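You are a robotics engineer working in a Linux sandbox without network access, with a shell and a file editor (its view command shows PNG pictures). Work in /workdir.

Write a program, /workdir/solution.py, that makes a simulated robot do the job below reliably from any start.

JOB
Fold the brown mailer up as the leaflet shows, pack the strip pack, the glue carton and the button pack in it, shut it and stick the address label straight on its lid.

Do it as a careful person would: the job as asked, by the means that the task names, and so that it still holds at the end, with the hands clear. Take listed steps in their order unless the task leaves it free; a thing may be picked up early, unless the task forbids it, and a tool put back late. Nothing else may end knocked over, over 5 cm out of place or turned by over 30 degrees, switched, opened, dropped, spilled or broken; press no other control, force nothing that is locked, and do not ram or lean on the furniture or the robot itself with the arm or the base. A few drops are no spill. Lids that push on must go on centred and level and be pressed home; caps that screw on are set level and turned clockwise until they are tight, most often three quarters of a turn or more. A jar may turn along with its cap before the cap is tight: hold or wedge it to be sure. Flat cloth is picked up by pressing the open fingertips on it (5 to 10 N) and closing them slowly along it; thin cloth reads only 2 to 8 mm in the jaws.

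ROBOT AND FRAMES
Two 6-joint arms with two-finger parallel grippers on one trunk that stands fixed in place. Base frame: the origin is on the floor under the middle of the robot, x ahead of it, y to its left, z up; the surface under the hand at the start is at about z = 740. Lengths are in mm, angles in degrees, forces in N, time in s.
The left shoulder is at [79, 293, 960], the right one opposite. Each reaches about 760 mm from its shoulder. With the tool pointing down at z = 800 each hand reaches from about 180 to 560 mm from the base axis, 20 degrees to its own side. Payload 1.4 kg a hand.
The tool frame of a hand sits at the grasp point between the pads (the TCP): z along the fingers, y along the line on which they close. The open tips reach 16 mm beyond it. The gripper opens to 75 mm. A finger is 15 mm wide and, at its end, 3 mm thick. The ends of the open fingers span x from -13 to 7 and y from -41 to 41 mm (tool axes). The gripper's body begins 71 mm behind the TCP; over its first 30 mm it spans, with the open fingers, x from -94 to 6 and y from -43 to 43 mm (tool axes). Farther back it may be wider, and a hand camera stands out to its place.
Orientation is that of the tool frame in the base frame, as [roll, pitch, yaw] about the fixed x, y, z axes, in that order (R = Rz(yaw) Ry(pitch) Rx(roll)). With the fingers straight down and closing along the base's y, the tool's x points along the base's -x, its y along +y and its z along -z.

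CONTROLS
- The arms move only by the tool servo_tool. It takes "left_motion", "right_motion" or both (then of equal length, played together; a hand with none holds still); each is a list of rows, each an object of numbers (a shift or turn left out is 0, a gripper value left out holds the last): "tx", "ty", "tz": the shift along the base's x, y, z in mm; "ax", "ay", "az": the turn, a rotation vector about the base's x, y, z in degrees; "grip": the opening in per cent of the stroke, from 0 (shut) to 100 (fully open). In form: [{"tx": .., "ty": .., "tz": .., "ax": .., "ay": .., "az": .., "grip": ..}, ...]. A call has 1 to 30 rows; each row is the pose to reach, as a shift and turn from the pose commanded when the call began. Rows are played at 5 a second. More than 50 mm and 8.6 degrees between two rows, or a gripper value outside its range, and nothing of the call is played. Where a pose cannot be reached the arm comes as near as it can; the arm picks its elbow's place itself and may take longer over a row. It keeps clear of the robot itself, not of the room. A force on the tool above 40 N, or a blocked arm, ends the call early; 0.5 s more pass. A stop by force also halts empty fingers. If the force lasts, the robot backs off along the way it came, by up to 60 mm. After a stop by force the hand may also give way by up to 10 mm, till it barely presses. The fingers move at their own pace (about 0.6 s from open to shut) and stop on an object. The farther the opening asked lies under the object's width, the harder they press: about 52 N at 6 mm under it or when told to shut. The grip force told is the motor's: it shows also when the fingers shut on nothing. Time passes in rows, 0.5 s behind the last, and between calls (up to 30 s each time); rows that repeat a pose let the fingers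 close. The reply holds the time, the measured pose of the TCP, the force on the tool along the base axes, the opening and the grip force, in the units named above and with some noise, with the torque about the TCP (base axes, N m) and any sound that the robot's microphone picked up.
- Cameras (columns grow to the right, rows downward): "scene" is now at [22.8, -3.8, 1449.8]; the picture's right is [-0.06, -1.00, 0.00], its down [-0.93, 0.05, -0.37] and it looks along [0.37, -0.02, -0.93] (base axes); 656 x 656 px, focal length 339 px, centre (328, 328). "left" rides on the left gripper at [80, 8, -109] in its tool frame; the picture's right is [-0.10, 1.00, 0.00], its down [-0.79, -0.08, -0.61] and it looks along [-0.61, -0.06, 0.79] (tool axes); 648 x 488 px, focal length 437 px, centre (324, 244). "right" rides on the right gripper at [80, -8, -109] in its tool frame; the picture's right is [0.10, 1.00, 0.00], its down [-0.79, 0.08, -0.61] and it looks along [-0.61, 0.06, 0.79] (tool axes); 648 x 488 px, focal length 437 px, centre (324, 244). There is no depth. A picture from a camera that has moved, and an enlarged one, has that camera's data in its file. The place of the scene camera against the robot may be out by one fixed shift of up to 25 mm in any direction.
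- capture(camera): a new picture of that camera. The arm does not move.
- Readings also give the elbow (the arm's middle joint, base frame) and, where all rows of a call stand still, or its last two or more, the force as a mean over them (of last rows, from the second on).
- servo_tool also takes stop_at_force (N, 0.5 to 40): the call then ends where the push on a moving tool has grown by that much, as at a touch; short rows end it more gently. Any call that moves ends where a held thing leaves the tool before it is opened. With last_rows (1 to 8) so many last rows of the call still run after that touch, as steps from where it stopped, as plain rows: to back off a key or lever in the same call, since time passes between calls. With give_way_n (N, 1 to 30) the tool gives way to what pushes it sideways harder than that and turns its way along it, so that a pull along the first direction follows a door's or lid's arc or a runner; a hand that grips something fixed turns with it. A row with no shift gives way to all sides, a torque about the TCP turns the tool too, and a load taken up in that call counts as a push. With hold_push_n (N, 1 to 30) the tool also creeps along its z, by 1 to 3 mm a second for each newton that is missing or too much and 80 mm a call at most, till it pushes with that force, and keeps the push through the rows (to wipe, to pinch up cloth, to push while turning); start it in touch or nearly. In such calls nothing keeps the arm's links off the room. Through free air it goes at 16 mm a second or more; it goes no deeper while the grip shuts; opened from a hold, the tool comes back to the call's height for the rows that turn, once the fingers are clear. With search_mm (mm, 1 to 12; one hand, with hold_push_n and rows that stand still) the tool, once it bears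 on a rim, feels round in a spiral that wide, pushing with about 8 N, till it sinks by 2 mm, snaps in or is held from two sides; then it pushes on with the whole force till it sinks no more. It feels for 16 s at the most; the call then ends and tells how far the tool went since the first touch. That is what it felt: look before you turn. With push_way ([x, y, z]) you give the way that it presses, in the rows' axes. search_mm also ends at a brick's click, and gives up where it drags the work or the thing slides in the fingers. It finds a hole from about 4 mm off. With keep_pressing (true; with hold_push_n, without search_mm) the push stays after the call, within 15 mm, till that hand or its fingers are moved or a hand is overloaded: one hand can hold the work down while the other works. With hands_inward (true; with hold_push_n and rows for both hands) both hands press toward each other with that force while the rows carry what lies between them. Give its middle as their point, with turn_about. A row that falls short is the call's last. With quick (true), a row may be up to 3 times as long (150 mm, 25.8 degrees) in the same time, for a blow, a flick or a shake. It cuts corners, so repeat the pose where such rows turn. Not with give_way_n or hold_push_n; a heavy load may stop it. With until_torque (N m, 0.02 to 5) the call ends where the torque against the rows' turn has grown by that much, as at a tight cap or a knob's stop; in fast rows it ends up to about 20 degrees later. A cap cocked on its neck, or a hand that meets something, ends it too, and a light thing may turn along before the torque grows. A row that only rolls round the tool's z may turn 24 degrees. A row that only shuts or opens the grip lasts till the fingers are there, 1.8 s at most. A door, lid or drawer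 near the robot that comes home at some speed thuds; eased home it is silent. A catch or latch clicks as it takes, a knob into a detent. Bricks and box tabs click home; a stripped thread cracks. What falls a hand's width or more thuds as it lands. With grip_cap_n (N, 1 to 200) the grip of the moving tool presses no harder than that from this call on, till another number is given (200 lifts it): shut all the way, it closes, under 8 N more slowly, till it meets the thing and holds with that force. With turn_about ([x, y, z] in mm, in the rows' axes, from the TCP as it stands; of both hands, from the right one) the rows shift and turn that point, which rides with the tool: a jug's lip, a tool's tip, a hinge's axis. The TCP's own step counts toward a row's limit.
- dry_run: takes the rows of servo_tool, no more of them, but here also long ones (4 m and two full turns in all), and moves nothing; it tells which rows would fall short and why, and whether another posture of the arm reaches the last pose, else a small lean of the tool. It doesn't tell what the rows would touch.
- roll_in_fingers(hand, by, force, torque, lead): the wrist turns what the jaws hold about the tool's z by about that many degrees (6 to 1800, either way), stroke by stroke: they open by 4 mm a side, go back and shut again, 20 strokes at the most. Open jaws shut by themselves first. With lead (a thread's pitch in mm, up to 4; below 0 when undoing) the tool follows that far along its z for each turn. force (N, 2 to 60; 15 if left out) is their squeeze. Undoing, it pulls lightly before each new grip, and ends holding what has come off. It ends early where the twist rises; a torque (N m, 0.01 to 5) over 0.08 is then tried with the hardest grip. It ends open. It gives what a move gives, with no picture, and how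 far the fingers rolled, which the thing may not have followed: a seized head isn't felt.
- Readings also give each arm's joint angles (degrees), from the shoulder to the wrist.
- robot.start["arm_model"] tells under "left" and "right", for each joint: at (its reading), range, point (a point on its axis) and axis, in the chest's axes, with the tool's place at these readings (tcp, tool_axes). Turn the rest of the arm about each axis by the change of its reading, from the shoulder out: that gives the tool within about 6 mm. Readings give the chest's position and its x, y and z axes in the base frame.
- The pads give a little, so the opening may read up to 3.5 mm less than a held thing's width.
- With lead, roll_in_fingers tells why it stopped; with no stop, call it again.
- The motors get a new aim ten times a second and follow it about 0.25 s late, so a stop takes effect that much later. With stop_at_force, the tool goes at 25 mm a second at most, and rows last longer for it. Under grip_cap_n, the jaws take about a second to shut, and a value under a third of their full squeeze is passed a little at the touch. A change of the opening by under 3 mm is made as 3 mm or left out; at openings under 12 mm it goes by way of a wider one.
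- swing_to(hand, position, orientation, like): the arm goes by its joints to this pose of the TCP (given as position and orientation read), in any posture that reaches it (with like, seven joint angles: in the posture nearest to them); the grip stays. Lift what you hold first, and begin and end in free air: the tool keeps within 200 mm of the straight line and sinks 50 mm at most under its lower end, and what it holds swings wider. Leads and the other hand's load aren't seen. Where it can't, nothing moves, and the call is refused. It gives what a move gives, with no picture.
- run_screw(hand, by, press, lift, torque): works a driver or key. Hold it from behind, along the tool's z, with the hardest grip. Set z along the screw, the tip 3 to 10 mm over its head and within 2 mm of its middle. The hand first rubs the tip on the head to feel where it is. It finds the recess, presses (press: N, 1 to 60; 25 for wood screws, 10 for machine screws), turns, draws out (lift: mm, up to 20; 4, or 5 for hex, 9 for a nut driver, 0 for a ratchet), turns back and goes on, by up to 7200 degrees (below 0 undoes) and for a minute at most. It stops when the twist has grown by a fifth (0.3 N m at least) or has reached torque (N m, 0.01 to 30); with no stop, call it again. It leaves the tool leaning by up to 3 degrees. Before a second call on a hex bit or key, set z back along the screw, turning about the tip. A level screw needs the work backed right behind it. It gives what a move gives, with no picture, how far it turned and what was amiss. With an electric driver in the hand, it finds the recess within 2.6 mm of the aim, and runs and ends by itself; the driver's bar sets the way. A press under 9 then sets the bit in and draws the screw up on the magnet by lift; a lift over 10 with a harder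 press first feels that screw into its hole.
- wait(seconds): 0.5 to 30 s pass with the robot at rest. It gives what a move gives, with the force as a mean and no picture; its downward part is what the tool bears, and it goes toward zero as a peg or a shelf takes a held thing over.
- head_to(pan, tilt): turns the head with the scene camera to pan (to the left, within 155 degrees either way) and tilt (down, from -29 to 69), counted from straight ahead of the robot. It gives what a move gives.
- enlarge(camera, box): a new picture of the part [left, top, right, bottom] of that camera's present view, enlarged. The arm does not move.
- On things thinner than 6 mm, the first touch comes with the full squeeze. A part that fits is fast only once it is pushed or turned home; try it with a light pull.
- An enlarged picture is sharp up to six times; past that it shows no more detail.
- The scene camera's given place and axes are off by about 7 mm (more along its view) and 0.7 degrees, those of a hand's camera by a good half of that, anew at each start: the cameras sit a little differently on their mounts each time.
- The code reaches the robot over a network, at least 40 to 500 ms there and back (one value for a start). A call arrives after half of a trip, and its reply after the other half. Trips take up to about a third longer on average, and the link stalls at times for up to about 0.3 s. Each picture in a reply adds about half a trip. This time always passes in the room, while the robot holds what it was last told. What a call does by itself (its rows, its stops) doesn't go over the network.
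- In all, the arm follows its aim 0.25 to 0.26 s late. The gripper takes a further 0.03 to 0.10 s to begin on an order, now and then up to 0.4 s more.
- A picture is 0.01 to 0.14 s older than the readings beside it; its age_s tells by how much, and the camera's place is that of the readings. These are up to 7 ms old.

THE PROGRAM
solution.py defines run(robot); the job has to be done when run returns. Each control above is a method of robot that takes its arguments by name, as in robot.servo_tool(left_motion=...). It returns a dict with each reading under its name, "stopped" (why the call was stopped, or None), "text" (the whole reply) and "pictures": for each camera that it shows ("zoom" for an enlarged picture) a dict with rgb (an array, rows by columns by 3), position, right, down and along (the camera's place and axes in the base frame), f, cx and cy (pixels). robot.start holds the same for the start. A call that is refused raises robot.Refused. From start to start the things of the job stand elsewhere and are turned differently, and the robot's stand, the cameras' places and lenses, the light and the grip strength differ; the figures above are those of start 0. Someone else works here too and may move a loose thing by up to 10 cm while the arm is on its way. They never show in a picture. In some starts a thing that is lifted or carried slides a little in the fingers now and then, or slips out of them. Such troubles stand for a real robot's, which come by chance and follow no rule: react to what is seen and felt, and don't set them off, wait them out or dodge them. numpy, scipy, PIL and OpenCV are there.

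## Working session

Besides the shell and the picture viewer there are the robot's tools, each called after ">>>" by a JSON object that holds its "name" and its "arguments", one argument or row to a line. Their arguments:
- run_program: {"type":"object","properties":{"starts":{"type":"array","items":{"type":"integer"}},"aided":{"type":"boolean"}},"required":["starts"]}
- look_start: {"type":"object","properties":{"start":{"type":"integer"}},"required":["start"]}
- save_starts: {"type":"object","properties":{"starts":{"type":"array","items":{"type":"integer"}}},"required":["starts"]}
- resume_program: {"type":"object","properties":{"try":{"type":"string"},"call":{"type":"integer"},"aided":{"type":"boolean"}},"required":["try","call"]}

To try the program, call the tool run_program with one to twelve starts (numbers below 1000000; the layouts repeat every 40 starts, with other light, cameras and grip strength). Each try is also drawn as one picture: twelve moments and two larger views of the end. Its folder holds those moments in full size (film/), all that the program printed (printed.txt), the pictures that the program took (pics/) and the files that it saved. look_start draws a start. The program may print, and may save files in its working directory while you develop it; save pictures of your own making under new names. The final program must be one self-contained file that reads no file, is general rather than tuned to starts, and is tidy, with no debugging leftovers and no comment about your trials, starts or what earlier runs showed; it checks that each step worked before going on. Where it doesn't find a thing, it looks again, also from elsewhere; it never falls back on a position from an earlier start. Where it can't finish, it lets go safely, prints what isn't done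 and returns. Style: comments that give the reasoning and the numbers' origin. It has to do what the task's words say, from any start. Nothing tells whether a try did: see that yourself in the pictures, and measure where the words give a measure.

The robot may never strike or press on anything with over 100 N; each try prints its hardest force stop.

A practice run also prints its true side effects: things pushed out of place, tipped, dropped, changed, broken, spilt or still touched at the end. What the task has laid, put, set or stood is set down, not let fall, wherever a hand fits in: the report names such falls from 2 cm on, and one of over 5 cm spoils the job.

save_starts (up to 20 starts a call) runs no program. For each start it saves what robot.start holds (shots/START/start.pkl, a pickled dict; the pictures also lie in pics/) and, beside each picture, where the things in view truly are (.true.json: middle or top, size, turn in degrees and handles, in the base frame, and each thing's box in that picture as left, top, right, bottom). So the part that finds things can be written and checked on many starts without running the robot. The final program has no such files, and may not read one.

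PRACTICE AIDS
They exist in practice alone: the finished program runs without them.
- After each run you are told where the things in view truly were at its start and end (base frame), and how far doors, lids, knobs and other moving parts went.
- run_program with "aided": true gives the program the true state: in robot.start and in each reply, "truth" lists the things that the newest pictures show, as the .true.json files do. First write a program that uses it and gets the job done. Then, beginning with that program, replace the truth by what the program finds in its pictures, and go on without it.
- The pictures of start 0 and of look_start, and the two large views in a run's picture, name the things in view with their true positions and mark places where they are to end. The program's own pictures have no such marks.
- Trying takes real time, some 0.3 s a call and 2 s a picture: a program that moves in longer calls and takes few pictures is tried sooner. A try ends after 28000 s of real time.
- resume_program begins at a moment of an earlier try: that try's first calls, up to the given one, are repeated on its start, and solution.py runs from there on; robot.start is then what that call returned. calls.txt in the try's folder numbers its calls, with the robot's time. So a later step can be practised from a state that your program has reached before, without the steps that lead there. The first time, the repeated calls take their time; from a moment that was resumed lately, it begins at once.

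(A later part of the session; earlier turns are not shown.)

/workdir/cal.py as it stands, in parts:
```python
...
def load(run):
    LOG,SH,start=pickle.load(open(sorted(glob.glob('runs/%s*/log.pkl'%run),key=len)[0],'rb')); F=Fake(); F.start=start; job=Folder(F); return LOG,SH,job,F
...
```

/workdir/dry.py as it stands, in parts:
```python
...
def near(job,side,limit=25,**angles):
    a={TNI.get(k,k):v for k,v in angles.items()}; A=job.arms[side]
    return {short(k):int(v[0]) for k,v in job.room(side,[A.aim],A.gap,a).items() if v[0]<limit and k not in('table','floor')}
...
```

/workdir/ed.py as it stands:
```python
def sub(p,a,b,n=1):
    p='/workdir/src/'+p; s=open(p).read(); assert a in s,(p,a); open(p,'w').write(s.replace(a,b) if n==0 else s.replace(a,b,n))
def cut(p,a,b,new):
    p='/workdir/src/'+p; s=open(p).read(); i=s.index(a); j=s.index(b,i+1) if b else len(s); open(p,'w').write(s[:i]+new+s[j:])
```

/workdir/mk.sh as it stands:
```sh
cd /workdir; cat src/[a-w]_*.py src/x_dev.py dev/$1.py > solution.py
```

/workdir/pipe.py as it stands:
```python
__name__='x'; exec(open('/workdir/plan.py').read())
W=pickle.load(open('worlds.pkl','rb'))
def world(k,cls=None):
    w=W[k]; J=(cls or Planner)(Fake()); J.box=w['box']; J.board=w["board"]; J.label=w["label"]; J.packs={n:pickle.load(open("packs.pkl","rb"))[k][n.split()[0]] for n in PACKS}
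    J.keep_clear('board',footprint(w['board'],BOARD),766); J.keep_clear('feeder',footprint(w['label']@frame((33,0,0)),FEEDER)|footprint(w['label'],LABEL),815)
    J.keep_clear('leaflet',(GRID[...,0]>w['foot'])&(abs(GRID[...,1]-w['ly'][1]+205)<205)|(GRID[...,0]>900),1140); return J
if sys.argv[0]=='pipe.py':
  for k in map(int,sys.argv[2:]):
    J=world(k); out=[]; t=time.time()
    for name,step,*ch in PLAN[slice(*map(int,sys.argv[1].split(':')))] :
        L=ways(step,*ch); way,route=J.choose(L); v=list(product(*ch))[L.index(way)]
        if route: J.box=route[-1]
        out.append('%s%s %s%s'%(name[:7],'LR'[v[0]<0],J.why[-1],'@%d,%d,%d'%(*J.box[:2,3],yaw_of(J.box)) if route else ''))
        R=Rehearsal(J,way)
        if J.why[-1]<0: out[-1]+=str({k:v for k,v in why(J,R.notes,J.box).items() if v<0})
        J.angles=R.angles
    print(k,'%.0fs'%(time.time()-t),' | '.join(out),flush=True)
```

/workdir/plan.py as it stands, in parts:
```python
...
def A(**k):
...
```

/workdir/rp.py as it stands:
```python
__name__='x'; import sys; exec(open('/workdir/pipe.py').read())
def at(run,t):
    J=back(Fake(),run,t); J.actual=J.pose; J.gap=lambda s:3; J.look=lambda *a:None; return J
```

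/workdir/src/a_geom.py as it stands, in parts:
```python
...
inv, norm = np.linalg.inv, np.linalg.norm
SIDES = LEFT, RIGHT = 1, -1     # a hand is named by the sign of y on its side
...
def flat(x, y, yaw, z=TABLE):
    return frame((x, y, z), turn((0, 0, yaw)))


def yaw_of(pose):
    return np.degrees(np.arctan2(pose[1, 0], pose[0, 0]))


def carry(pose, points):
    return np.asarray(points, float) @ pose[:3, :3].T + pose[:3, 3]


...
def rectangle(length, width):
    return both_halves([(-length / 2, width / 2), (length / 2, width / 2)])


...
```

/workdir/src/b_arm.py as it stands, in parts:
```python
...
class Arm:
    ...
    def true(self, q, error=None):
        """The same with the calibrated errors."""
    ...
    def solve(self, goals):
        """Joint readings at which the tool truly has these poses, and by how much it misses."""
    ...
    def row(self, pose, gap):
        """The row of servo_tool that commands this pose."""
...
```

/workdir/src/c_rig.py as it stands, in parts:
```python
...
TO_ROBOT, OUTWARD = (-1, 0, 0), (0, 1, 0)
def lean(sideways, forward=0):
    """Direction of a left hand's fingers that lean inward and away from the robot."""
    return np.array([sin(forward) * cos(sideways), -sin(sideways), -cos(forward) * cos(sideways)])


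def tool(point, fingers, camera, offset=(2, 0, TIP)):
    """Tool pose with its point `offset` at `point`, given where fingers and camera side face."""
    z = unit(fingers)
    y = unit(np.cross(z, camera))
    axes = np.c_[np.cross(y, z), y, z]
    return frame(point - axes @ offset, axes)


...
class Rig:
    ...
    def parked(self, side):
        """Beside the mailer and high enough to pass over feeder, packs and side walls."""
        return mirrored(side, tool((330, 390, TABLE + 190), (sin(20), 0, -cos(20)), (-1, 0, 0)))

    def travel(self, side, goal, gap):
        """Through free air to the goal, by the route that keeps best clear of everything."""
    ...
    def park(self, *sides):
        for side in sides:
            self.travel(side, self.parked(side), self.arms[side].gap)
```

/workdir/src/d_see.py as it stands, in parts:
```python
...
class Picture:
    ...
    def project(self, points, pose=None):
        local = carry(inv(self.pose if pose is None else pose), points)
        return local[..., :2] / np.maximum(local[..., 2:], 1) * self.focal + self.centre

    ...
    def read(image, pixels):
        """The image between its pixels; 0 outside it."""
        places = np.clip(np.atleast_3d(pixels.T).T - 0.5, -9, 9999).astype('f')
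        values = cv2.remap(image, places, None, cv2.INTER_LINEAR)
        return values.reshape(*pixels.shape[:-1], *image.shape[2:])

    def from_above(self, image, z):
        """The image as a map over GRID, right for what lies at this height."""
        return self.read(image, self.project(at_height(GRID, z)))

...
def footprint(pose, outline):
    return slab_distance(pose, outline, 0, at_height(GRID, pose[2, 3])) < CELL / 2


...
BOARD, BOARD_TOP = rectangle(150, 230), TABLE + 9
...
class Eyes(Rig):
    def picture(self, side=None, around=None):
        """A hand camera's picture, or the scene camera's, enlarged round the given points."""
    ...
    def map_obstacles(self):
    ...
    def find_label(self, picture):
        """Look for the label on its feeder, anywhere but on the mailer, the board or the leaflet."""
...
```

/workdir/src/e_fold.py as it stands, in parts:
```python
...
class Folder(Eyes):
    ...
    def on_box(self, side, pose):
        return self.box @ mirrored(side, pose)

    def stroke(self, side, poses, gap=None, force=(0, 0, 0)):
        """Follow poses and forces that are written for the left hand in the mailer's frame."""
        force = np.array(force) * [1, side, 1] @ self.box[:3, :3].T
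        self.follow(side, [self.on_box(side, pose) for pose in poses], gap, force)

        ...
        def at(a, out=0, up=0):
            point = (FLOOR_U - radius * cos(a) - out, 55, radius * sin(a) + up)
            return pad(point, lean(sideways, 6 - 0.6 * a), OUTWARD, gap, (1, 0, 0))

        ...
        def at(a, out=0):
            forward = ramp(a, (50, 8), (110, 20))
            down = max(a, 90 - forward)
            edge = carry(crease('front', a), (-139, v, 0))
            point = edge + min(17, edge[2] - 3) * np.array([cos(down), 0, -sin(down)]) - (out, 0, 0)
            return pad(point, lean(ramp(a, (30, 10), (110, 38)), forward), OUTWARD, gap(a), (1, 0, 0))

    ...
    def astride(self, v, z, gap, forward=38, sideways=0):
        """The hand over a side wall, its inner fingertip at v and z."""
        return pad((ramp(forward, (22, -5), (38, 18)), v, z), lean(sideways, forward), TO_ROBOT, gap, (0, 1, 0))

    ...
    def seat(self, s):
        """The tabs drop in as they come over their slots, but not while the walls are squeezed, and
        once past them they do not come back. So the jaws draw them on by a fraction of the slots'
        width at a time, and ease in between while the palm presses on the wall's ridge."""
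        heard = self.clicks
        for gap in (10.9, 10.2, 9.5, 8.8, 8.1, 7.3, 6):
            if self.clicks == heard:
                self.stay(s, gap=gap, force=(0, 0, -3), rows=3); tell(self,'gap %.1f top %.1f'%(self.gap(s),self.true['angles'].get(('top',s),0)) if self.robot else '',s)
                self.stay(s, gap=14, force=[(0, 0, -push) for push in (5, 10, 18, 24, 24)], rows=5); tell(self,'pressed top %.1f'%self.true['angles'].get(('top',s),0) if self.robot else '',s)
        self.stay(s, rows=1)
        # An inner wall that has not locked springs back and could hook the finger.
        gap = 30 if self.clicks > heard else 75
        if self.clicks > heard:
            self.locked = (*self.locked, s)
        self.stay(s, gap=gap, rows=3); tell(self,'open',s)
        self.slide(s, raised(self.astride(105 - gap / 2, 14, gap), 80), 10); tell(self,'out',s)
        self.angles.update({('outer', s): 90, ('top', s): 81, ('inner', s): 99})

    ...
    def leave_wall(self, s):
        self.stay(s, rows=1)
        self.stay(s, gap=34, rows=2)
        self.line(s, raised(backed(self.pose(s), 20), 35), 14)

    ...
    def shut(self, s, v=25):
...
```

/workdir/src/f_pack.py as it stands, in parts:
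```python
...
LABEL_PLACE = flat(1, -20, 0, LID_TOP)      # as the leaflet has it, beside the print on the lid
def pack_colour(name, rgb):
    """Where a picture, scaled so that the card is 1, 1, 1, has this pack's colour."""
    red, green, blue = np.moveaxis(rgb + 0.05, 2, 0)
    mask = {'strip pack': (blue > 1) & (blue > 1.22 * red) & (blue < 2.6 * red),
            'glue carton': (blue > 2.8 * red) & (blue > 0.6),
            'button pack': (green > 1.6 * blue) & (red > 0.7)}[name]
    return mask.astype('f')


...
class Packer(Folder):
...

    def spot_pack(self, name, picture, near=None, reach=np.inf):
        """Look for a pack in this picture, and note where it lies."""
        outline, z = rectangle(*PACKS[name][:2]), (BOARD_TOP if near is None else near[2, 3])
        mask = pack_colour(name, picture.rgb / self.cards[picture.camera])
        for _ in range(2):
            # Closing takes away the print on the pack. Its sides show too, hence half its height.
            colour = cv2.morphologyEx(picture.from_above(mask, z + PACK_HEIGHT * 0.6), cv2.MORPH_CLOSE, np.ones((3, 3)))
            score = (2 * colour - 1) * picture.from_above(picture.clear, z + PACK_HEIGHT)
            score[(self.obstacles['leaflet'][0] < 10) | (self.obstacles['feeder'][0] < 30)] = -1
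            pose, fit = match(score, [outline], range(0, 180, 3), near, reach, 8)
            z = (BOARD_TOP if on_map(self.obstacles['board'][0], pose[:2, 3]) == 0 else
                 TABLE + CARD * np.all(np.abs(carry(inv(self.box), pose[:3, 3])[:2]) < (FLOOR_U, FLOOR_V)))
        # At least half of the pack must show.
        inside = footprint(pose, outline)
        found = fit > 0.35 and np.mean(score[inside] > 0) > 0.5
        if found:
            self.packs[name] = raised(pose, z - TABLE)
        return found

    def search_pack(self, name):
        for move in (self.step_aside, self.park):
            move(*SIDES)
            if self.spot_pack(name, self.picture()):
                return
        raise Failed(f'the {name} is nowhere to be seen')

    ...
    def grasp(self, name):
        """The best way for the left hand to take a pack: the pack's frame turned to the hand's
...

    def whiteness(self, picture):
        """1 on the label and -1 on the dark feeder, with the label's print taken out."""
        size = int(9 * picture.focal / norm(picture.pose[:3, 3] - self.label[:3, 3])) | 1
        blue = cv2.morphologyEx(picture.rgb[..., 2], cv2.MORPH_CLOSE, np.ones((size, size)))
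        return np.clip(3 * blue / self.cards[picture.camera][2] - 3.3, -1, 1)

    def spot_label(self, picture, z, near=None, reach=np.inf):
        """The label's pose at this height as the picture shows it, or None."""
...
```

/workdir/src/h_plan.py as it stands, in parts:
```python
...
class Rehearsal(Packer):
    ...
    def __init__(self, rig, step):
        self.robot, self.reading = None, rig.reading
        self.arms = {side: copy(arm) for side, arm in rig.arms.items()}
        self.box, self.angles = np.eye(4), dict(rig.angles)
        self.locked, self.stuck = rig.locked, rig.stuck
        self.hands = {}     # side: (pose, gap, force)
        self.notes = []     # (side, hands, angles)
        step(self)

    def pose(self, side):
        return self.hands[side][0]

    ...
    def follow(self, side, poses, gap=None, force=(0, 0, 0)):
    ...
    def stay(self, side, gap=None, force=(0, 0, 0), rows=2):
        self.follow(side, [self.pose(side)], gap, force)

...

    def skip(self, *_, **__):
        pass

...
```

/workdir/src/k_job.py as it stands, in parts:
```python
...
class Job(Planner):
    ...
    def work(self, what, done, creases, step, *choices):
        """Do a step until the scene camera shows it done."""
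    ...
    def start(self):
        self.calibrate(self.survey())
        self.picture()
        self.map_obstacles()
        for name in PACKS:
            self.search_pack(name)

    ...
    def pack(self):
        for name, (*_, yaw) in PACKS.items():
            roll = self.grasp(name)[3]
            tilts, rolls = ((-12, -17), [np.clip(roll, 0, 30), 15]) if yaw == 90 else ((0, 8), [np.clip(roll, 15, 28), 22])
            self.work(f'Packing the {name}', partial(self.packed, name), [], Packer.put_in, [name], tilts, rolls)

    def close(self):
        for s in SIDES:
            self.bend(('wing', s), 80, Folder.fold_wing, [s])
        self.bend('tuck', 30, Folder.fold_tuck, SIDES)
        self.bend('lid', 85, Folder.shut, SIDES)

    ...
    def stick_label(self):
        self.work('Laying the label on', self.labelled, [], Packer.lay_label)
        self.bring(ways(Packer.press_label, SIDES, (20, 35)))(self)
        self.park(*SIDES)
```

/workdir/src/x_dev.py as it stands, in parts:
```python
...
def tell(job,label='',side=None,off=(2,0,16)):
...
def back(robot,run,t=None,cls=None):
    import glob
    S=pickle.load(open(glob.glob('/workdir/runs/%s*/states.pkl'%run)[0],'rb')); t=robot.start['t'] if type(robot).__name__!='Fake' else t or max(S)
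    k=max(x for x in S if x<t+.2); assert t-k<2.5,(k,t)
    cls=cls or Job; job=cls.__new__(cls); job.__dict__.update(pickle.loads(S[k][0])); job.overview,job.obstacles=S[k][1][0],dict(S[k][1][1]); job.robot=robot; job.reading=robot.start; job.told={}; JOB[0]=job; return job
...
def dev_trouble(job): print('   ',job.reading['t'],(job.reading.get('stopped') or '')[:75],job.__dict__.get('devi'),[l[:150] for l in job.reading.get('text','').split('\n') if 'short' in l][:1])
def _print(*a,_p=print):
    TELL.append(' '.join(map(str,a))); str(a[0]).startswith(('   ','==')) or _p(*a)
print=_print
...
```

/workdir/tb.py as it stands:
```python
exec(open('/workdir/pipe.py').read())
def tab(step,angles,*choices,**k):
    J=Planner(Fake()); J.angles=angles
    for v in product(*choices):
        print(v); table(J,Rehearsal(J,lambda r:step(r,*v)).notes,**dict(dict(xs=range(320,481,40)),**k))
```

```bash
cd /workdir && cat > dev/g3.py <<'E'
def trial(robot):
    job=back(robot,'077_start36'); job.cards={None:job.card,1:job.card,-1:job.card}; job.packs={}; job.label=flat(374,-343,8,815)
    job.reading=dict(job.reading)
    s=1
    rows=np.array([(78, 21, 50, 36, 0, 0.5, -3), (86, 15, 30, 38, 0, 0.3, -2), (98, 14, 14, 38, 0, 0, -1.5)])
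    part=np.vstack([np.linspace(a, b, 5)[1:] for a, b in zip(rows, rows[1:])])
    job.stroke(s, [job.astride(*row[:5]) for row in part], part[:, 2], np.c_[0 * part[:, 0], part[:, 5:]]); tell(job,'closed',s)
    job.seat(s); job.leave_wall(-s); job.park(*SIDES); job.look()
    job.work('Rolling a side wall', lambda: -1 in job.locked, [('outer', -1), ('top', -1), ('inner', -1)], Folder.fold_side, [-1], [(66, 36)], (8, 20))
    for s in SIDES:
        job.travel(s,job.on_box(s,tool((-10,60,170),lean(15,15),TO_ROBOT)),75); p=job.picture(s)
        job.cards[s]=np.median(p.read(p.rgb,p.project(carry(job.box,[(u,v,3) for u in range(-40,41,10) for v in range(-60,61,20)]))),0); job.park(s)
    print(job.cards)
    for name in PACKS: job.search_pack(name)
    job.find_label(job.overview)
    job.pack(); job.close(); job.stick_label()
Eyes.look=aided_look
E
sh mk.sh g3; cat > t8.py <<'E'
__name__='x'; import sys; exec(open('/workdir/pipe.py').read())
for k in map(int,sys.argv[1:]):
    J=world(k,Job); st=pickle.load(open('shots/%d/start.pkl'%k,'rb')); true=dict(J.packs); lab=J.label
    class R:
        def capture(s,camera): return st
    J.robot=R(); J.reading=st; p=J.picture(); J.overview=p; t=time.time(); J.map_obstacles(); o=[]
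    o.append('label %s'%(np.r_[(J.label-lab)[:2,3],yaw_of(inv(lab)@J.label)].round()))
    L=J.spot_label(p,815,J.label,30); o.append(str(None if L is None else np.r_[(L-lab)[:2,3],yaw_of(inv(lab)@L)].round()))
    for n in PACKS:
        ok=J.spot_pack(n,p); d=inv(true[n])@J.packs[n]
        o.append('%s %s'%(n[:3],np.r_[(J.packs[n]-true[n])[:3,3],(yaw_of(d)+90)%180-90].round().astype(int) if ok else 'NO vis%.1f'%p.from_above(p.clear,757)[footprint(true[n],rectangle(*PACKS[n][:2]))].mean()))
    J.packs=true; J.angles=A(**BOX); J.box=flat(420,0,0)
    for n in PACKS:
        try: g=J.grasp(n); o.append('%d/%d'%g[2:])
        except Failed: o.append('UNREACH')
    print(k,*o,'%.0fs'%(time.time()-t),flush=True)
E
export OMP_NUM_THREADS=1 OPENBLAS_NUM_THREADS=1; (python3 t8.py $(seq 0 19) > v/a.txt 2>&1 & python3 t8.py $(seq 20 39) > v/b.txt 2>&1; wait); cat v/a.txt v/b.txt | cut -c1-170
```

```text
Traceback (most recent call last):
  File "/workdir/t8.py", line 16, in <module>
    print(k,*o,'%.0fs'%(time.time()-t),flush=True)
    ~~~~~^^^^^^^^^^^^^^^^^^^^^^^^^^^^^^^^^^^^^^^^^
TypeError: _print() got an unexpected keyword argument 'flush'
Traceback (most recent call last):
  File "/workdir/t8.py", line 16, in <module>
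    print(k,*o,'%.0fs'%(time.time()-t),flush=True)
    ~~~~~^^^^^^^^^^^^^^^^^^^^^^^^^^^^^^^^^^^^^^^^^
TypeError: _print() got an unexpected keyword argument 'flush'
```

```bash
cd /workdir && sed -i 's/^def _print(\*a,_p=print):/def _print(*a,_p=print,**k):/; s/or _p(\*a)$/or _p(*a,**k)/' src/x_dev.py && sh mk.sh g3; export OMP_NUM_THREADS=1 OPENBLAS_NUM_THREADS=1; (python3 t8.py $(seq 0 19) > v/a.txt 2>&1 & python3 t8.py $(seq 20 39) > v/b.txt 2>&1; wait); cat v/a.txt v/b.txt | tr -s ' ' | cut -c1-150
```

```text
0 label [0. 0. 0.] [10. -9. -0.] str [-137 104 -9 36] glu NO vis0.0 but [ 7 -6 -9 3] 0/20 0/20 0/20 13s
1 label [ 2. 1. -1.] [ 3. 3. -1.] str [-2 -4 0 2] glu [-2 -5 0 2] but [-2 -2 0 -4] 0/20 0/20 -8/35 15s
2 label [-29. -21. -3.] [-29. -23. -1.] str [-18 -34 0 -2] glu [-20 -37 0 -2] but [-22 -36 0 -2] 0/20 0/20 0/20 14s
3 label [0. 0. 0.] None str [-15 -10 0 -1] glu NO vis1.0 but [-17 -10 0 2] 0/20 0/20 0/20 13s
4 label [ 0. 0. -0.] None str [ -375 -1134 -9 -4] glu NO vis0.2 but [21 8 -9 2] 0/20 8/20 0/35 13s
5 label [0. 0. 0.] None str [ 0 17 0 -2] glu NO vis1.0 but [-2 11 0 7] 0/20 0/20 0/20 14s
6 label [0. 0. 0.] None str [ 238 -957 0 58] glu NO vis0.6 but NO vis0.0 0/20 0/20 0/20 12s
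7 label [ 0. 0. -0.] None str [19 7 0 -1] glu NO vis1.0 but [11 5 0 2] -8/45 0/25 0/20 14s
8 label [0. 0. 0.] None str [ -4 -10 0 -2] glu NO vis0.9 but NO vis0.0 0/20 0/20 0/20 14s
9 label [-15. 3. 2.] [-13. 2. -1.] str [-10 -9 0 0] glu NO vis1.0 but [-14 -9 0 0] 0/35 0/20 0/20 16s
10 label [ 0. 0. -0.] None str [-2 3 0 -2] glu [-8 -1 0 4] but [-10 -1 0 -8] 0/20 0/20 0/20 14s
11 label [-4. 15. -1.] [-6. 13. -0.] str [0 7 0 2] glu NO vis1.0 but [ 0 3 0 -1] 0/20 0/20 0/20 15s
12 label [ 0. 0. -0.] None str [ 19 -14 0 -1] glu [ 16 -18 0 -1] but [ 17 -18 0 -4] 0/20 8/20 0/35 16s
13 label [0. 0. 0.] None str [14 -9 0 1] glu [ 14 -10 0 -2] but NO vis0.5 0/20 0/20 0/20 17s
14 label [ 0. 0. -0.] None str [-36 -13 0 5] glu NO vis1.0 but [-32 -9 0 -1] -8/35 0/20 0/20 16s
15 label [ 0. 0. -0.] None str [ -536 -1054 -9 -27] glu NO vis0.6 but [10 18 -9 3] -16/25 0/25 0/20 16s
16 label [ 0. 0. -0.] None str [ 5 31 0 1] glu NO vis1.0 but [ 3 25 0 -5] 0/45 0/35 0/35 15s
17 label [0. 0. 0.] None str [-16 0 0 -1] glu [-17 -5 0 -7] but [-14 -2 0 2] 0/25 0/20 0/20 15s
18 label [0. 0. 0.] None str [2 3 0 2] glu NO vis1.0 but [-2 1 0 2] 0/20 0/20 0/35 15s
19 label [21. 4. 1.] [19. 2. -0.] str [11 -5 0 -2] glu NO vis1.0 but [11 -5 0 -8] 0/20 0/30 0/40 15s
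20 label [ 0. 0. -0.] None str [6 1 0 2] glu NO vis1.0 but [ 4 -3 0 -7] 16/25 0/25 0/20 14s
21 label [0. 0. 0.] None str [ -551 -1059 -9 -7] glu NO vis0.1 but NO vis0.3 16/15 8/20 0/20 14s
22 label [0. 0. 0.] None str [14 0 0 3] glu NO vis1.0 but [10 0 0 3] 0/30 0/20 0/20 15s
23 label [ 0. 0. -0.] None str [-6 -3 0 4] glu NO vis1.0 but [-12 -5 0 4] 0/20 0/20 0/30 13s
24 label [0. 0. 0.] None str [-18 2 0 -2] glu NO vis1.0 but [-18 4 0 4] 0/45 0/40 0/35 14s
25 label [-15. 15. -1.] [-13. 17. -1.] str [-7 7 0 1] glu NO vis1.0 but [-7 7 0 1] 0/20 0/20 0/20 14s
26 label [ 3. 18. 0.] [ 5. 20. -1.] str [21 21 0 0] glu NO vis1.0 but [17 17 0 -3] 0/20 0/20 0/20 14s
27 label [0. 0. 0.] None str [-4 11 0 1] glu NO vis1.0 but [-6 9 0 1] 0/20 0/20 0/20 14s
28 label [ 133. -223. 82.] [ 135. -227. 83.] str [-20 -23 -9 3] glu [-15 -35 -9 3] but [-10 -31 -9 0] 0/20 0/20 0/20 17s
29 label [-19. -5. 1.] [-20. -4. 0.] str [-18 -13 0 -1] glu NO vis1.0 but [-22 -15 0 -7] 0/20 0/20 0/20 16s
30 label [0. 0. 0.] None str [ 7 -2 0 -5] glu NO vis1.0 but [ 7 0 0 -2] 16/20 0/25 0/15 14s
31 label [ 0. 0. -0.] None str [ 7 -21 0 4] glu NO vis1.0 but [ 1 -25 0 -2] 0/20 0/20 0/25 16s
32 label [ 0. 0. -0.] None str [-21 6 0 2] glu [-27 3 0 -1] but [-25 4 0 -1] 0/20 0/20 0/20 18s
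33 label [ 0. 0. -0.] None str [-20 26 -9 -5] glu NO vis0.7 but NO vis0.0 0/20 0/20 -8/20 16s
34 label [ 0. 0. -0.] None str [ 13 -17 0 1] glu [ 10 -24 0 -5] but [ 11 -19 0 -5] 0/25 0/20 0/20 17s
35 label [-5. 1. -3.] [-6. 3. -0.] str [ 3 -8 0 -2] glu NO vis1.0 but [ 1 -12 0 -2] 0/20 0/20 0/20 15s
36 label [0. 0. 0.] None str [-13 -26 0 -3] glu [-18 -27 0 9] but [-11 -28 0 0] 8/20 0/20 0/15 14s
37 label [ 0. 0. -0.] None str [ 58 -997 0 79] glu NO vis0.2 but NO vis0.0 0/25 0/30 0/35 14s
38 label [0. 0. 0.] None str [ 24 -22 0 -3] glu [ 15 -27 0 0] but [ 18 -24 0 0] -16/45 0/40 0/30 16s
39 label [ 0. 0. -0.] None str [ -3 -28 0 -2] glu NO vis1.0 but [ 1 -32 0 -2] 0/20 -8/20 0/25 15s
```

```bash
cd /workdir && cat > t9.py <<'E'
__name__='x'; import sys; exec(open('/workdir/pipe.py').read())
ims=[]
for k in map(int,sys.argv[1:]):
    J=world(k,Job); st=pickle.load(open('shots/%d/start.pkl'%k,'rb')); true=dict(J.packs)
    class R:
        def capture(s,camera): return st
    J.robot=R(); J.reading=st; p=J.picture(); J.map_obstacles()
    c=p.project(true['glue carton'][:3,3]).astype(int); sl=np.s_[c[1]-45:c[1]+45,c[0]-45:c[0]+45]
    m=np.dstack([pack_colour(n,p.rgb/J.cards[None]) for n in PACKS])
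    ims.append(cv2.resize(np.vstack([st['pictures']['scene']['rgb'][sl],(255*m[sl]).astype('u1')]),None,fx=2.3,fy=2.3,interpolation=cv2.INTER_NEAREST))
    r=(p.rgb/J.cards[None])[sl]; b=r[...,2]/r[...,0]; i=np.argsort(b.ravel())[::-1][[20,80,160,240]]; print(k,J.cards[None],*r.reshape(-1,3)[i])
cv2.imwrite('v/m.png',np.hstack(ims)[...,::-1])
E
python3 t9.py 3 5 9 14 26 39
```

```text
3 [177.3 151.  133. ] [0.4 0.7 1.4] [0.3 0.4 0.8] [0.6 0.9 1.6] [0.3 0.4 0.7]
5 [127.1 110.4  94.9] [0.3 0.5 1.1] [0.5 0.9 1.7] [0.3 0.4 0.8] [0.9 1.2 1.9]
9 [201.9 163.3 136.4] [0.2 0.4 0.8] [0.5 0.7 1.3] [0.6 0.8 1.4] [0.6 0.7 1.1]
14 [188.5 156.  132. ] [0.4 0.7 1.5] [0.4 0.7 1.3] [0.5 0.8 1.4] [0.6 0.8 1.3]
26 [148.  123.3 102. ] [0.4 0.7 1.4] [0.2 0.3 0.7] [0.5 0.8 1.5] [0.5 0.6 1.1]
39 [149.1 126.9 110.7] [0.3 0.5 1. ] [0.6 0.9 1.7] [0.6 0.8 1.3] [0.4 0.5 0.8]
```

View /workdir/v/m.png

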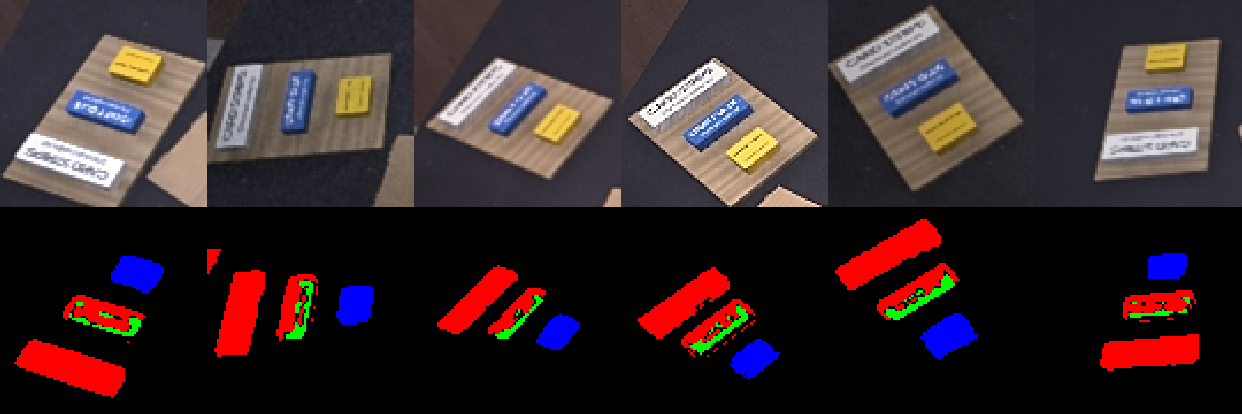

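```bash
cd /workdir && python3 - <<'E'
exec(open('/workdir/ed.py').read())
sub('f_pack.py',"(blue < 2.6 * red)","(blue < 1.75 * red)")
sub('f_pack.py',"(blue > 2.8 * red) & (blue > 0.6)","(blue > 1.75 * red) & (blue > 0.55)")
sub('f_pack.py',"if self.spot_pack(name, self.picture()):","if self.spot_pack(name, self.picture(), flat(480, 250, 0, BOARD_TOP), 460):")
sub('f_pack.py',"def spot_pack(self, name, picture, near=None, reach=np.inf):","def spot_pack(self, name, picture, near, reach):")
sub('f_pack.py',"(BOARD_TOP if near is None else near[2, 3])","near[2, 3]")
E
sed -i 's/J.spot_pack(n,p)/J.spot_pack(n,p,flat(480,250,0,749),460)/; s/^    J.packs=true.*/    print(k,*o[2:],flush=True); continue/' t8.py; sh mk.sh g3; export OMP_NUM_THREADS=1 OPENBLAS_NUM_THREADS=1; (python3 t8.py $(seq 0 19) > v/a.txt 2>&1 & python3 t8.py $(seq 20 39) > v/b.txt 2>&1; wait); cat v/a.txt v/b.txt | tr -s ' ' | grep -E "NO|[0-9]{3}" | cut -c1-150
cat > t10.py <<'E'
__name__='x'; import sys; exec(open('/workdir/tb.py').read())
B=A(**BOX); W2=A(**BOX,wings=(1,-1)); K=dict(xs=range(340,501,40))
print('strip'); tab(Packer.put_in,B,['strip pack'],[-12],[0,30],**K)
print('button'); tab(Packer.put_in,B,['button pack'],[0],[22],**K)
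print('wing'); tab(Folder.fold_wing,B,[1],**K)
print('tuck'); tab(Folder.fold_tuck,W2,[1],**K)
print('shut'); tab(Folder.shut,dict(W2,tuck=42),[1],**K)
print('label'); tab(Packer.lay_label,dict(W2,tuck=88,lid=91),**K)
print('press'); tab(Packer.press_label,dict(W2,tuck=88,lid=91),[-1],[20],**K)
print('side'); tab(Folder.fold_side,A(front=75,back=78,ears=80),[1],[(66,36)],[8],**K)
E
python3 t10.py 2>&1 | cut -c1-170
```

```text
0 str [-137 104 -9 36] glu NO vis0.0 but [ 7 -6 -9 3]
4 str NO vis0.0 glu NO vis0.2 but [21 8 -9 2]
6 str [-98 263 -9 -20] glu NO vis0.6 but NO vis0.0
8 str [ -4 -10 0 -2] glu [-8 -9 0 1] but NO vis0.0
13 str [14 -9 0 1] glu [ 14 -10 0 1] but NO vis0.5
15 str [-336 230 -9 81] glu NO vis0.6 but [10 18 -9 3]
21 str [-271 181 -9 -67] glu NO vis0.1 but NO vis0.3
33 str [-20 26 -9 -5] glu [-21 33 -9 1] but NO vis0.0
37 str [ 34 -13 -9 16] glu NO vis0.2 but NO vis0.0
strip
('strip pack', -12, 0)
500 11111    |1111.    |1111     |1122     |2223     |233.     |344      
460 111111   |11111    |11112    |11222    |22333    |23340    |3445     
420 111111   |111112   |111222   |122233   |223340   |23445    |34556    
380 1111111  |1111222  |112223.  |122333   |223445   |334556   |445664   
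340 1111112  |1112222  |1122333  |1233344  |2334554  |3445660  |456677   
('strip pack', -12, 30)
500  1111    |111111   |111112   |1112233  |1223344  |2234455  |3345566  
460  11111   |1111111  |1111222  |11122334 |12233445 |23344556 |34456677 
420  111111  |11111122 |11112223 |11223334 |122344553|233455666|345567775
380  1111111 |111112222|111222333|112233445|123344556|234456677|345667788
340  11111122|111112223|111223334|112334455|123445566|234566777|345677887
button
('button pack', 0, 22)
500 999999   |999994   |99999    |99999    |9999     |9999     |999      
460 9999995  |999999   |999999   |999992   |99999    |99997    |9999     
420 9999999  |9999999  |9999990  |999999   |999998   |99999    |99997    
380 55555666 |5555555  |5555555  |6666675  |888999   |999997   |999991   
340    ..... |      .. |    ...  |.......  |0011111  |334444   |777775   
wing
(1,)
500          |         |         |       64|    77999|  7789999|077999999
460          |         |         |     2655|   177999|  5789999| 57899999
420          |         |         |     ... |   132212|  0777777| .7799999
380          |         |         |         |         |   10....|  4665555
340          |         |         |         |         |         |   ..   .
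tuck
(1,)
500          |         |         |         | 2566    |678999   |6799999  
460          |         |         |  245.   |3567997  |44689991 |45799999 
420          |         |  .121   |.345799  |23458999 |02469999 |036999997
380          |    0    | .34577  |..135899 |  1469996|  1589999|  3899999
340          |  03465  |   14689 |   046999|   158999|   389999|  0699988
shut
(1,)
500          |         |         |         |.        |1        |2        
460 .        |21       |43.      |652      |763      |763      |863      
420 .43.     |6652     |5763     |6974     |8985     |9984     |9974     
380 .4651    |23673    |13784    |15985    |49984    |89974    |88862    
340 .02330   |  2222   | 02222   | 23333   |133332   |333331   |44444.   
label
()
500          |         |        3|      169|   .25999|014699999|689999999
460          |         |        1|      .44|    03865| .2479989|469999999
420          |         |        .|       1 |     1410|  .257433|247998778
380          |         |         |         |      0  |   .23.  |024663114
340          |         |         |         |         |     .   | .133.  .
press
(-1, 20)
500      9999|     9999|     9999|     9999|     9999|     8999|     6999
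460    .99999|    99999|    99999|    99999|    99999|    99999|    99999
420    999999|   999999|   999999|   999999|   999999|   999999|   999999
380   4999999|  8999999|  9999999|  9999999|  9999999|  8999999|  7999999
340   6666666| 15555555| 05555555| .5555555|  5555555|  6666666|  8888888
side
(1, (66, 36), 8)
Traceback (most recent call last):
  File "/workdir/t10.py", line 10, in <module>
    print('side'); tab(Folder.fold_side,A(front=75,back=78,ears=80),[1],[(66,36)],[8],**K)
                   ~~~^^^^^^^^^^^^^^^^^^^^^^^^^^^^^^^^^^^^^^^^^^^^^^^^^^^^^^^^^^^^^^^^^^^^
  File "<string>", line 5, in tab
  File "<string>", line 1532, in __init__
  File "<string>", line 5, in <lambda>
  File "<string>", line 1196, in fold_side
  File "<string>", line 1166, in roll
  File "<string>", line 1176, in seat
  File "<string>", line 1553, in stay
  File "<string>", line 1540, in follow
ValueError: operands could not be broadcast together with remapped shapes [original->remapped]: (5,3)  and requested shape (1,3)
```

```bash
cd /workdir && python3 - <<'E'
exec(open('/workdir/ed.py').read())
sub('h_plan.py',"self.follow(side, [self.pose(side)], gap, force)","self.follow(side, [self.pose(side)] * rows, gap, force)")
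sub('h_plan.py',"    def skip(self","""    def foresee(self, step):
        self.park(*SIDES)
        step(self)

    def skip(self""")
sub('f_pack.py',"    def whiteness(",'''    def foresee(self, step):
        """Have the mailer's place chosen to suit a later step too; only a rehearsal does this."""

    def shut_for_label(self, s):
        """The shut mailer has no wall to take it by, so it is shut where the label can go on."""
        self.shut(s)
        self.foresee(Packer.lay_label)

    def whiteness(''')
sub('k_job.py',"85, Folder.shut,","85, Packer.shut_for_label,")
sub('e_fold.py',"        heard = self.clicks\n        for gap","        heard = self.clicks\n        for gap")
sub('h_plan.py',"self.robot, self.reading = None, rig.reading","self.robot, self.reading = None, rig.reading")
E
sh mk.sh g3; sed -i '3,9d' t10.py; python3 t10.py 2>&1 | cut -c1-170; cat > t11.py <<'E'
__name__='x'; import sys; exec(open('/workdir/rp.py').read())
J=at('077_start36',1375.4); J.cards={}; J.label=flat(374,-343,8,815); J.packs=world(36).packs; J.locked=(1,-1); J.angles=A(**BOX); J.holder=None
J.box=flat(420,0,10); J.picture=lambda *a,**k:None; J.spot_pack=lambda *a:True; J.spot_label=lambda p,z,near,r:near if z>814.5 else J.box@LABEL_PLACE
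G=[3]; J.gap=lambda s:G[0]; J.expect=lambda *a:None
J.packed=lambda n,seen={}:seen.setdefault(n,[0]).append(1) or len(seen[n])>2
J.labelled=lambda seen=[]:seen.append(1) or len(seen)>1
for s in SIDES: J.arms[s].aim=J.arms[s].solve([J.parked(s)])[0][0]
J.pack(); J.close(); J.stick_label(); print('\n'.join(l for l in TELL if l[:2] in('==','  ')))
E
time python3 t11.py
```

```text
side
(1, (66, 36), 8)
500          |         |         |         |  444432 |  14431  |         
460          |         |         |   44432 | 4444322 | 333331  |         
420          |         |     34  |  4444321|14444321 |         |         
380          |         |   444432|  1244321| ....... |         |         
340          |         |   0....0|  .......|         |         |         
real	0m20.300s
user	0m20.132s
sys	0m0.363s
```

>>> {"name": "resume_program", "arguments": {
  "try": "077_start36",
  "call": 511,
  "aided": true
}}

```text
start 36: the program ran to its end; ended at 1948 s after 238 calls; force stops 0; side effects: none; picture: runs/078_start36/film.png
truly, at the start (base frame, mm): brown mailer middle [365.0, -1.0, 741.0], turned -83.0 degrees; strip pack middle [617.0, 342.0, 757.0], turned -90.0 degrees; brown mailer inside top [369.0, 0.0, 743.0], turned -83.0 degrees; glue carton middle [542.0, 343.0, 757.0], turned -90.0 degrees; button pack middle [467.0, 343.0, 757.0], turned -90.0 degrees; address label middle [374.0, -343.0, 815.0], turned -82.0 degrees; brown mailer right front ear middle [280.0, -147.0, 741.0], turned to -0.0 degrees (shut 90.0, open 0.0); brown mailer right outer wall middle [382.0, -145.0, 741.0], turned to 0.0 degrees (shut 90.0, open 0.0); brown mailer front wall middle [263.0, -13.0, 741.0], turned to 0.0 degrees (shut 90.0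, open 0.0); brown mailer right wall top middle [387.0, -184.0, 741.0], turned to 0.0 degrees (shut 90.0, open 0.0); brown mailer right inner wall middle [391.0, -223.0, 741.0], turned to 0.0 degrees (shut 90.0, open 0.0); brown mailer right back ear middle [482.0, -123.0, 741.0], turned to 0.0 degrees (shut 90.0, open 0.0); brown mailer back wall middle [467.0, 11.0, 741.0], turned to -0.0 degrees (shut 90.0, open 0.0); brown mailer left front ear middle [248.0, 121.0, 741.0], turned to -0.0 degrees (shut 90.0, open 0.0); label feeder middle [406.0, -338.0, 777.0], turned -82.0 degrees; brown mailer left outer wall middle [348.0, 143.0, 741.0], turned to 0.0 degrees (shut 90.0, open 0.0)
truly, at the end (base frame, mm): brown mailer middle [436.0, 85.0, 741.0], turned -106.0 degrees; strip pack middle [617.0, 342.0, 757.0], turned -90.0 degrees; brown mailer inside top [440.0, 84.0, 743.0], turned -106.0 degrees; glue carton middle [542.0, 343.0, 757.0], turned -90.0 degrees; button pack middle [467.0, 343.0, 757.0], turned -90.0 degrees; address label middle [374.0, -343.0, 815.0], turned -82.0 degrees; label feeder middle [406.0, -339.0, 777.0], turned -82.0 degrees; brown mailer left front ear middle [415.0, 204.0, 786.0], turned to 83.9 degrees (shut 90.0, open 0.0); brown mailer left wall top middle [479.0, 237.0, 799.0], turned to 50.2 degrees (shut 90.0, open 0.0); brown mailer left inner wall middle [470.0, 204.0, 816.0], turned to 59.8 degrees (shut 90.0, open 0.0); brown mailer left outer wall middle [472.0, 213.0, 768.0], turned to 47.2 degrees (shut 90.0, open 0.0); order picking board middle [542.0, 343.0, 744.0], turned -90.0 degrees; brown mailer right inner wall middle [381.0, -108.0, 792.0], turned to -0.6 degrees (shut 90.0, open 0.0); brown mailer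 left back ear middle [513.0, 175.0, 785.0], turned to 85.7 degrees (shut 90.0, open 0.0); brown mailer front wall middle [358.0, 107.0, 775.0], turned to 66.6 degrees (shut 90.0, open 0.0); brown mailer right wall top middle [386.0, -90.0, 757.0], turned to 52.0 degrees (shut 90.0, open 0.0)
truly, parts that move: brown mailer right front ear turns from 90 (shut) to 0 (open) degrees: -0 at the start, -5.8 to 142 on the way, 20.4 at the end; brown mailer right outer wall turns from 90 (shut) to 0 (open) degrees: 0 at the start, -1.8 to 93.6 on the way, 10.1 at the end; brown mailer front wall turns from 90 (shut) to 0 (open) degrees: 0 at the start, 0 to 91.6 on the way, 66.6 at the end; brown mailer right wall top turns from 90 (shut) to 0 (open) degrees: 0 at the start, -0.6 to 116.6 on the way, 52 at the end; brown mailer right inner wall turns from 90 (shut) to 0 (open) degrees: 0 at the start, -3 to 15.6 on the way, -0.6 at the end; brown mailer right back ear turns from 90 (shut) to 0 (open) degrees: 0 at the start, 0 to 98.6 on the way, 78.2 at the end; brown mailer back wall turns from 90 (shut) to 0 (open) degrees: -0 at the start, -0 to 87.6 on the way, 70.5 at the end; brown mailer left front ear turns from 90 (shut) to 0 (open) degrees: -0 at the start, -0 to 124.5 on the way, 83.9 at the end
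Rolling a side wall: the right arm cannot reach its work
Rolling a side wall: the side wall has not risen
Rolling a side wall: the side wall has not risen
FAILED Failed('Rolling a side wall did not work') [1957, 1794, 410]
cpu 83
```

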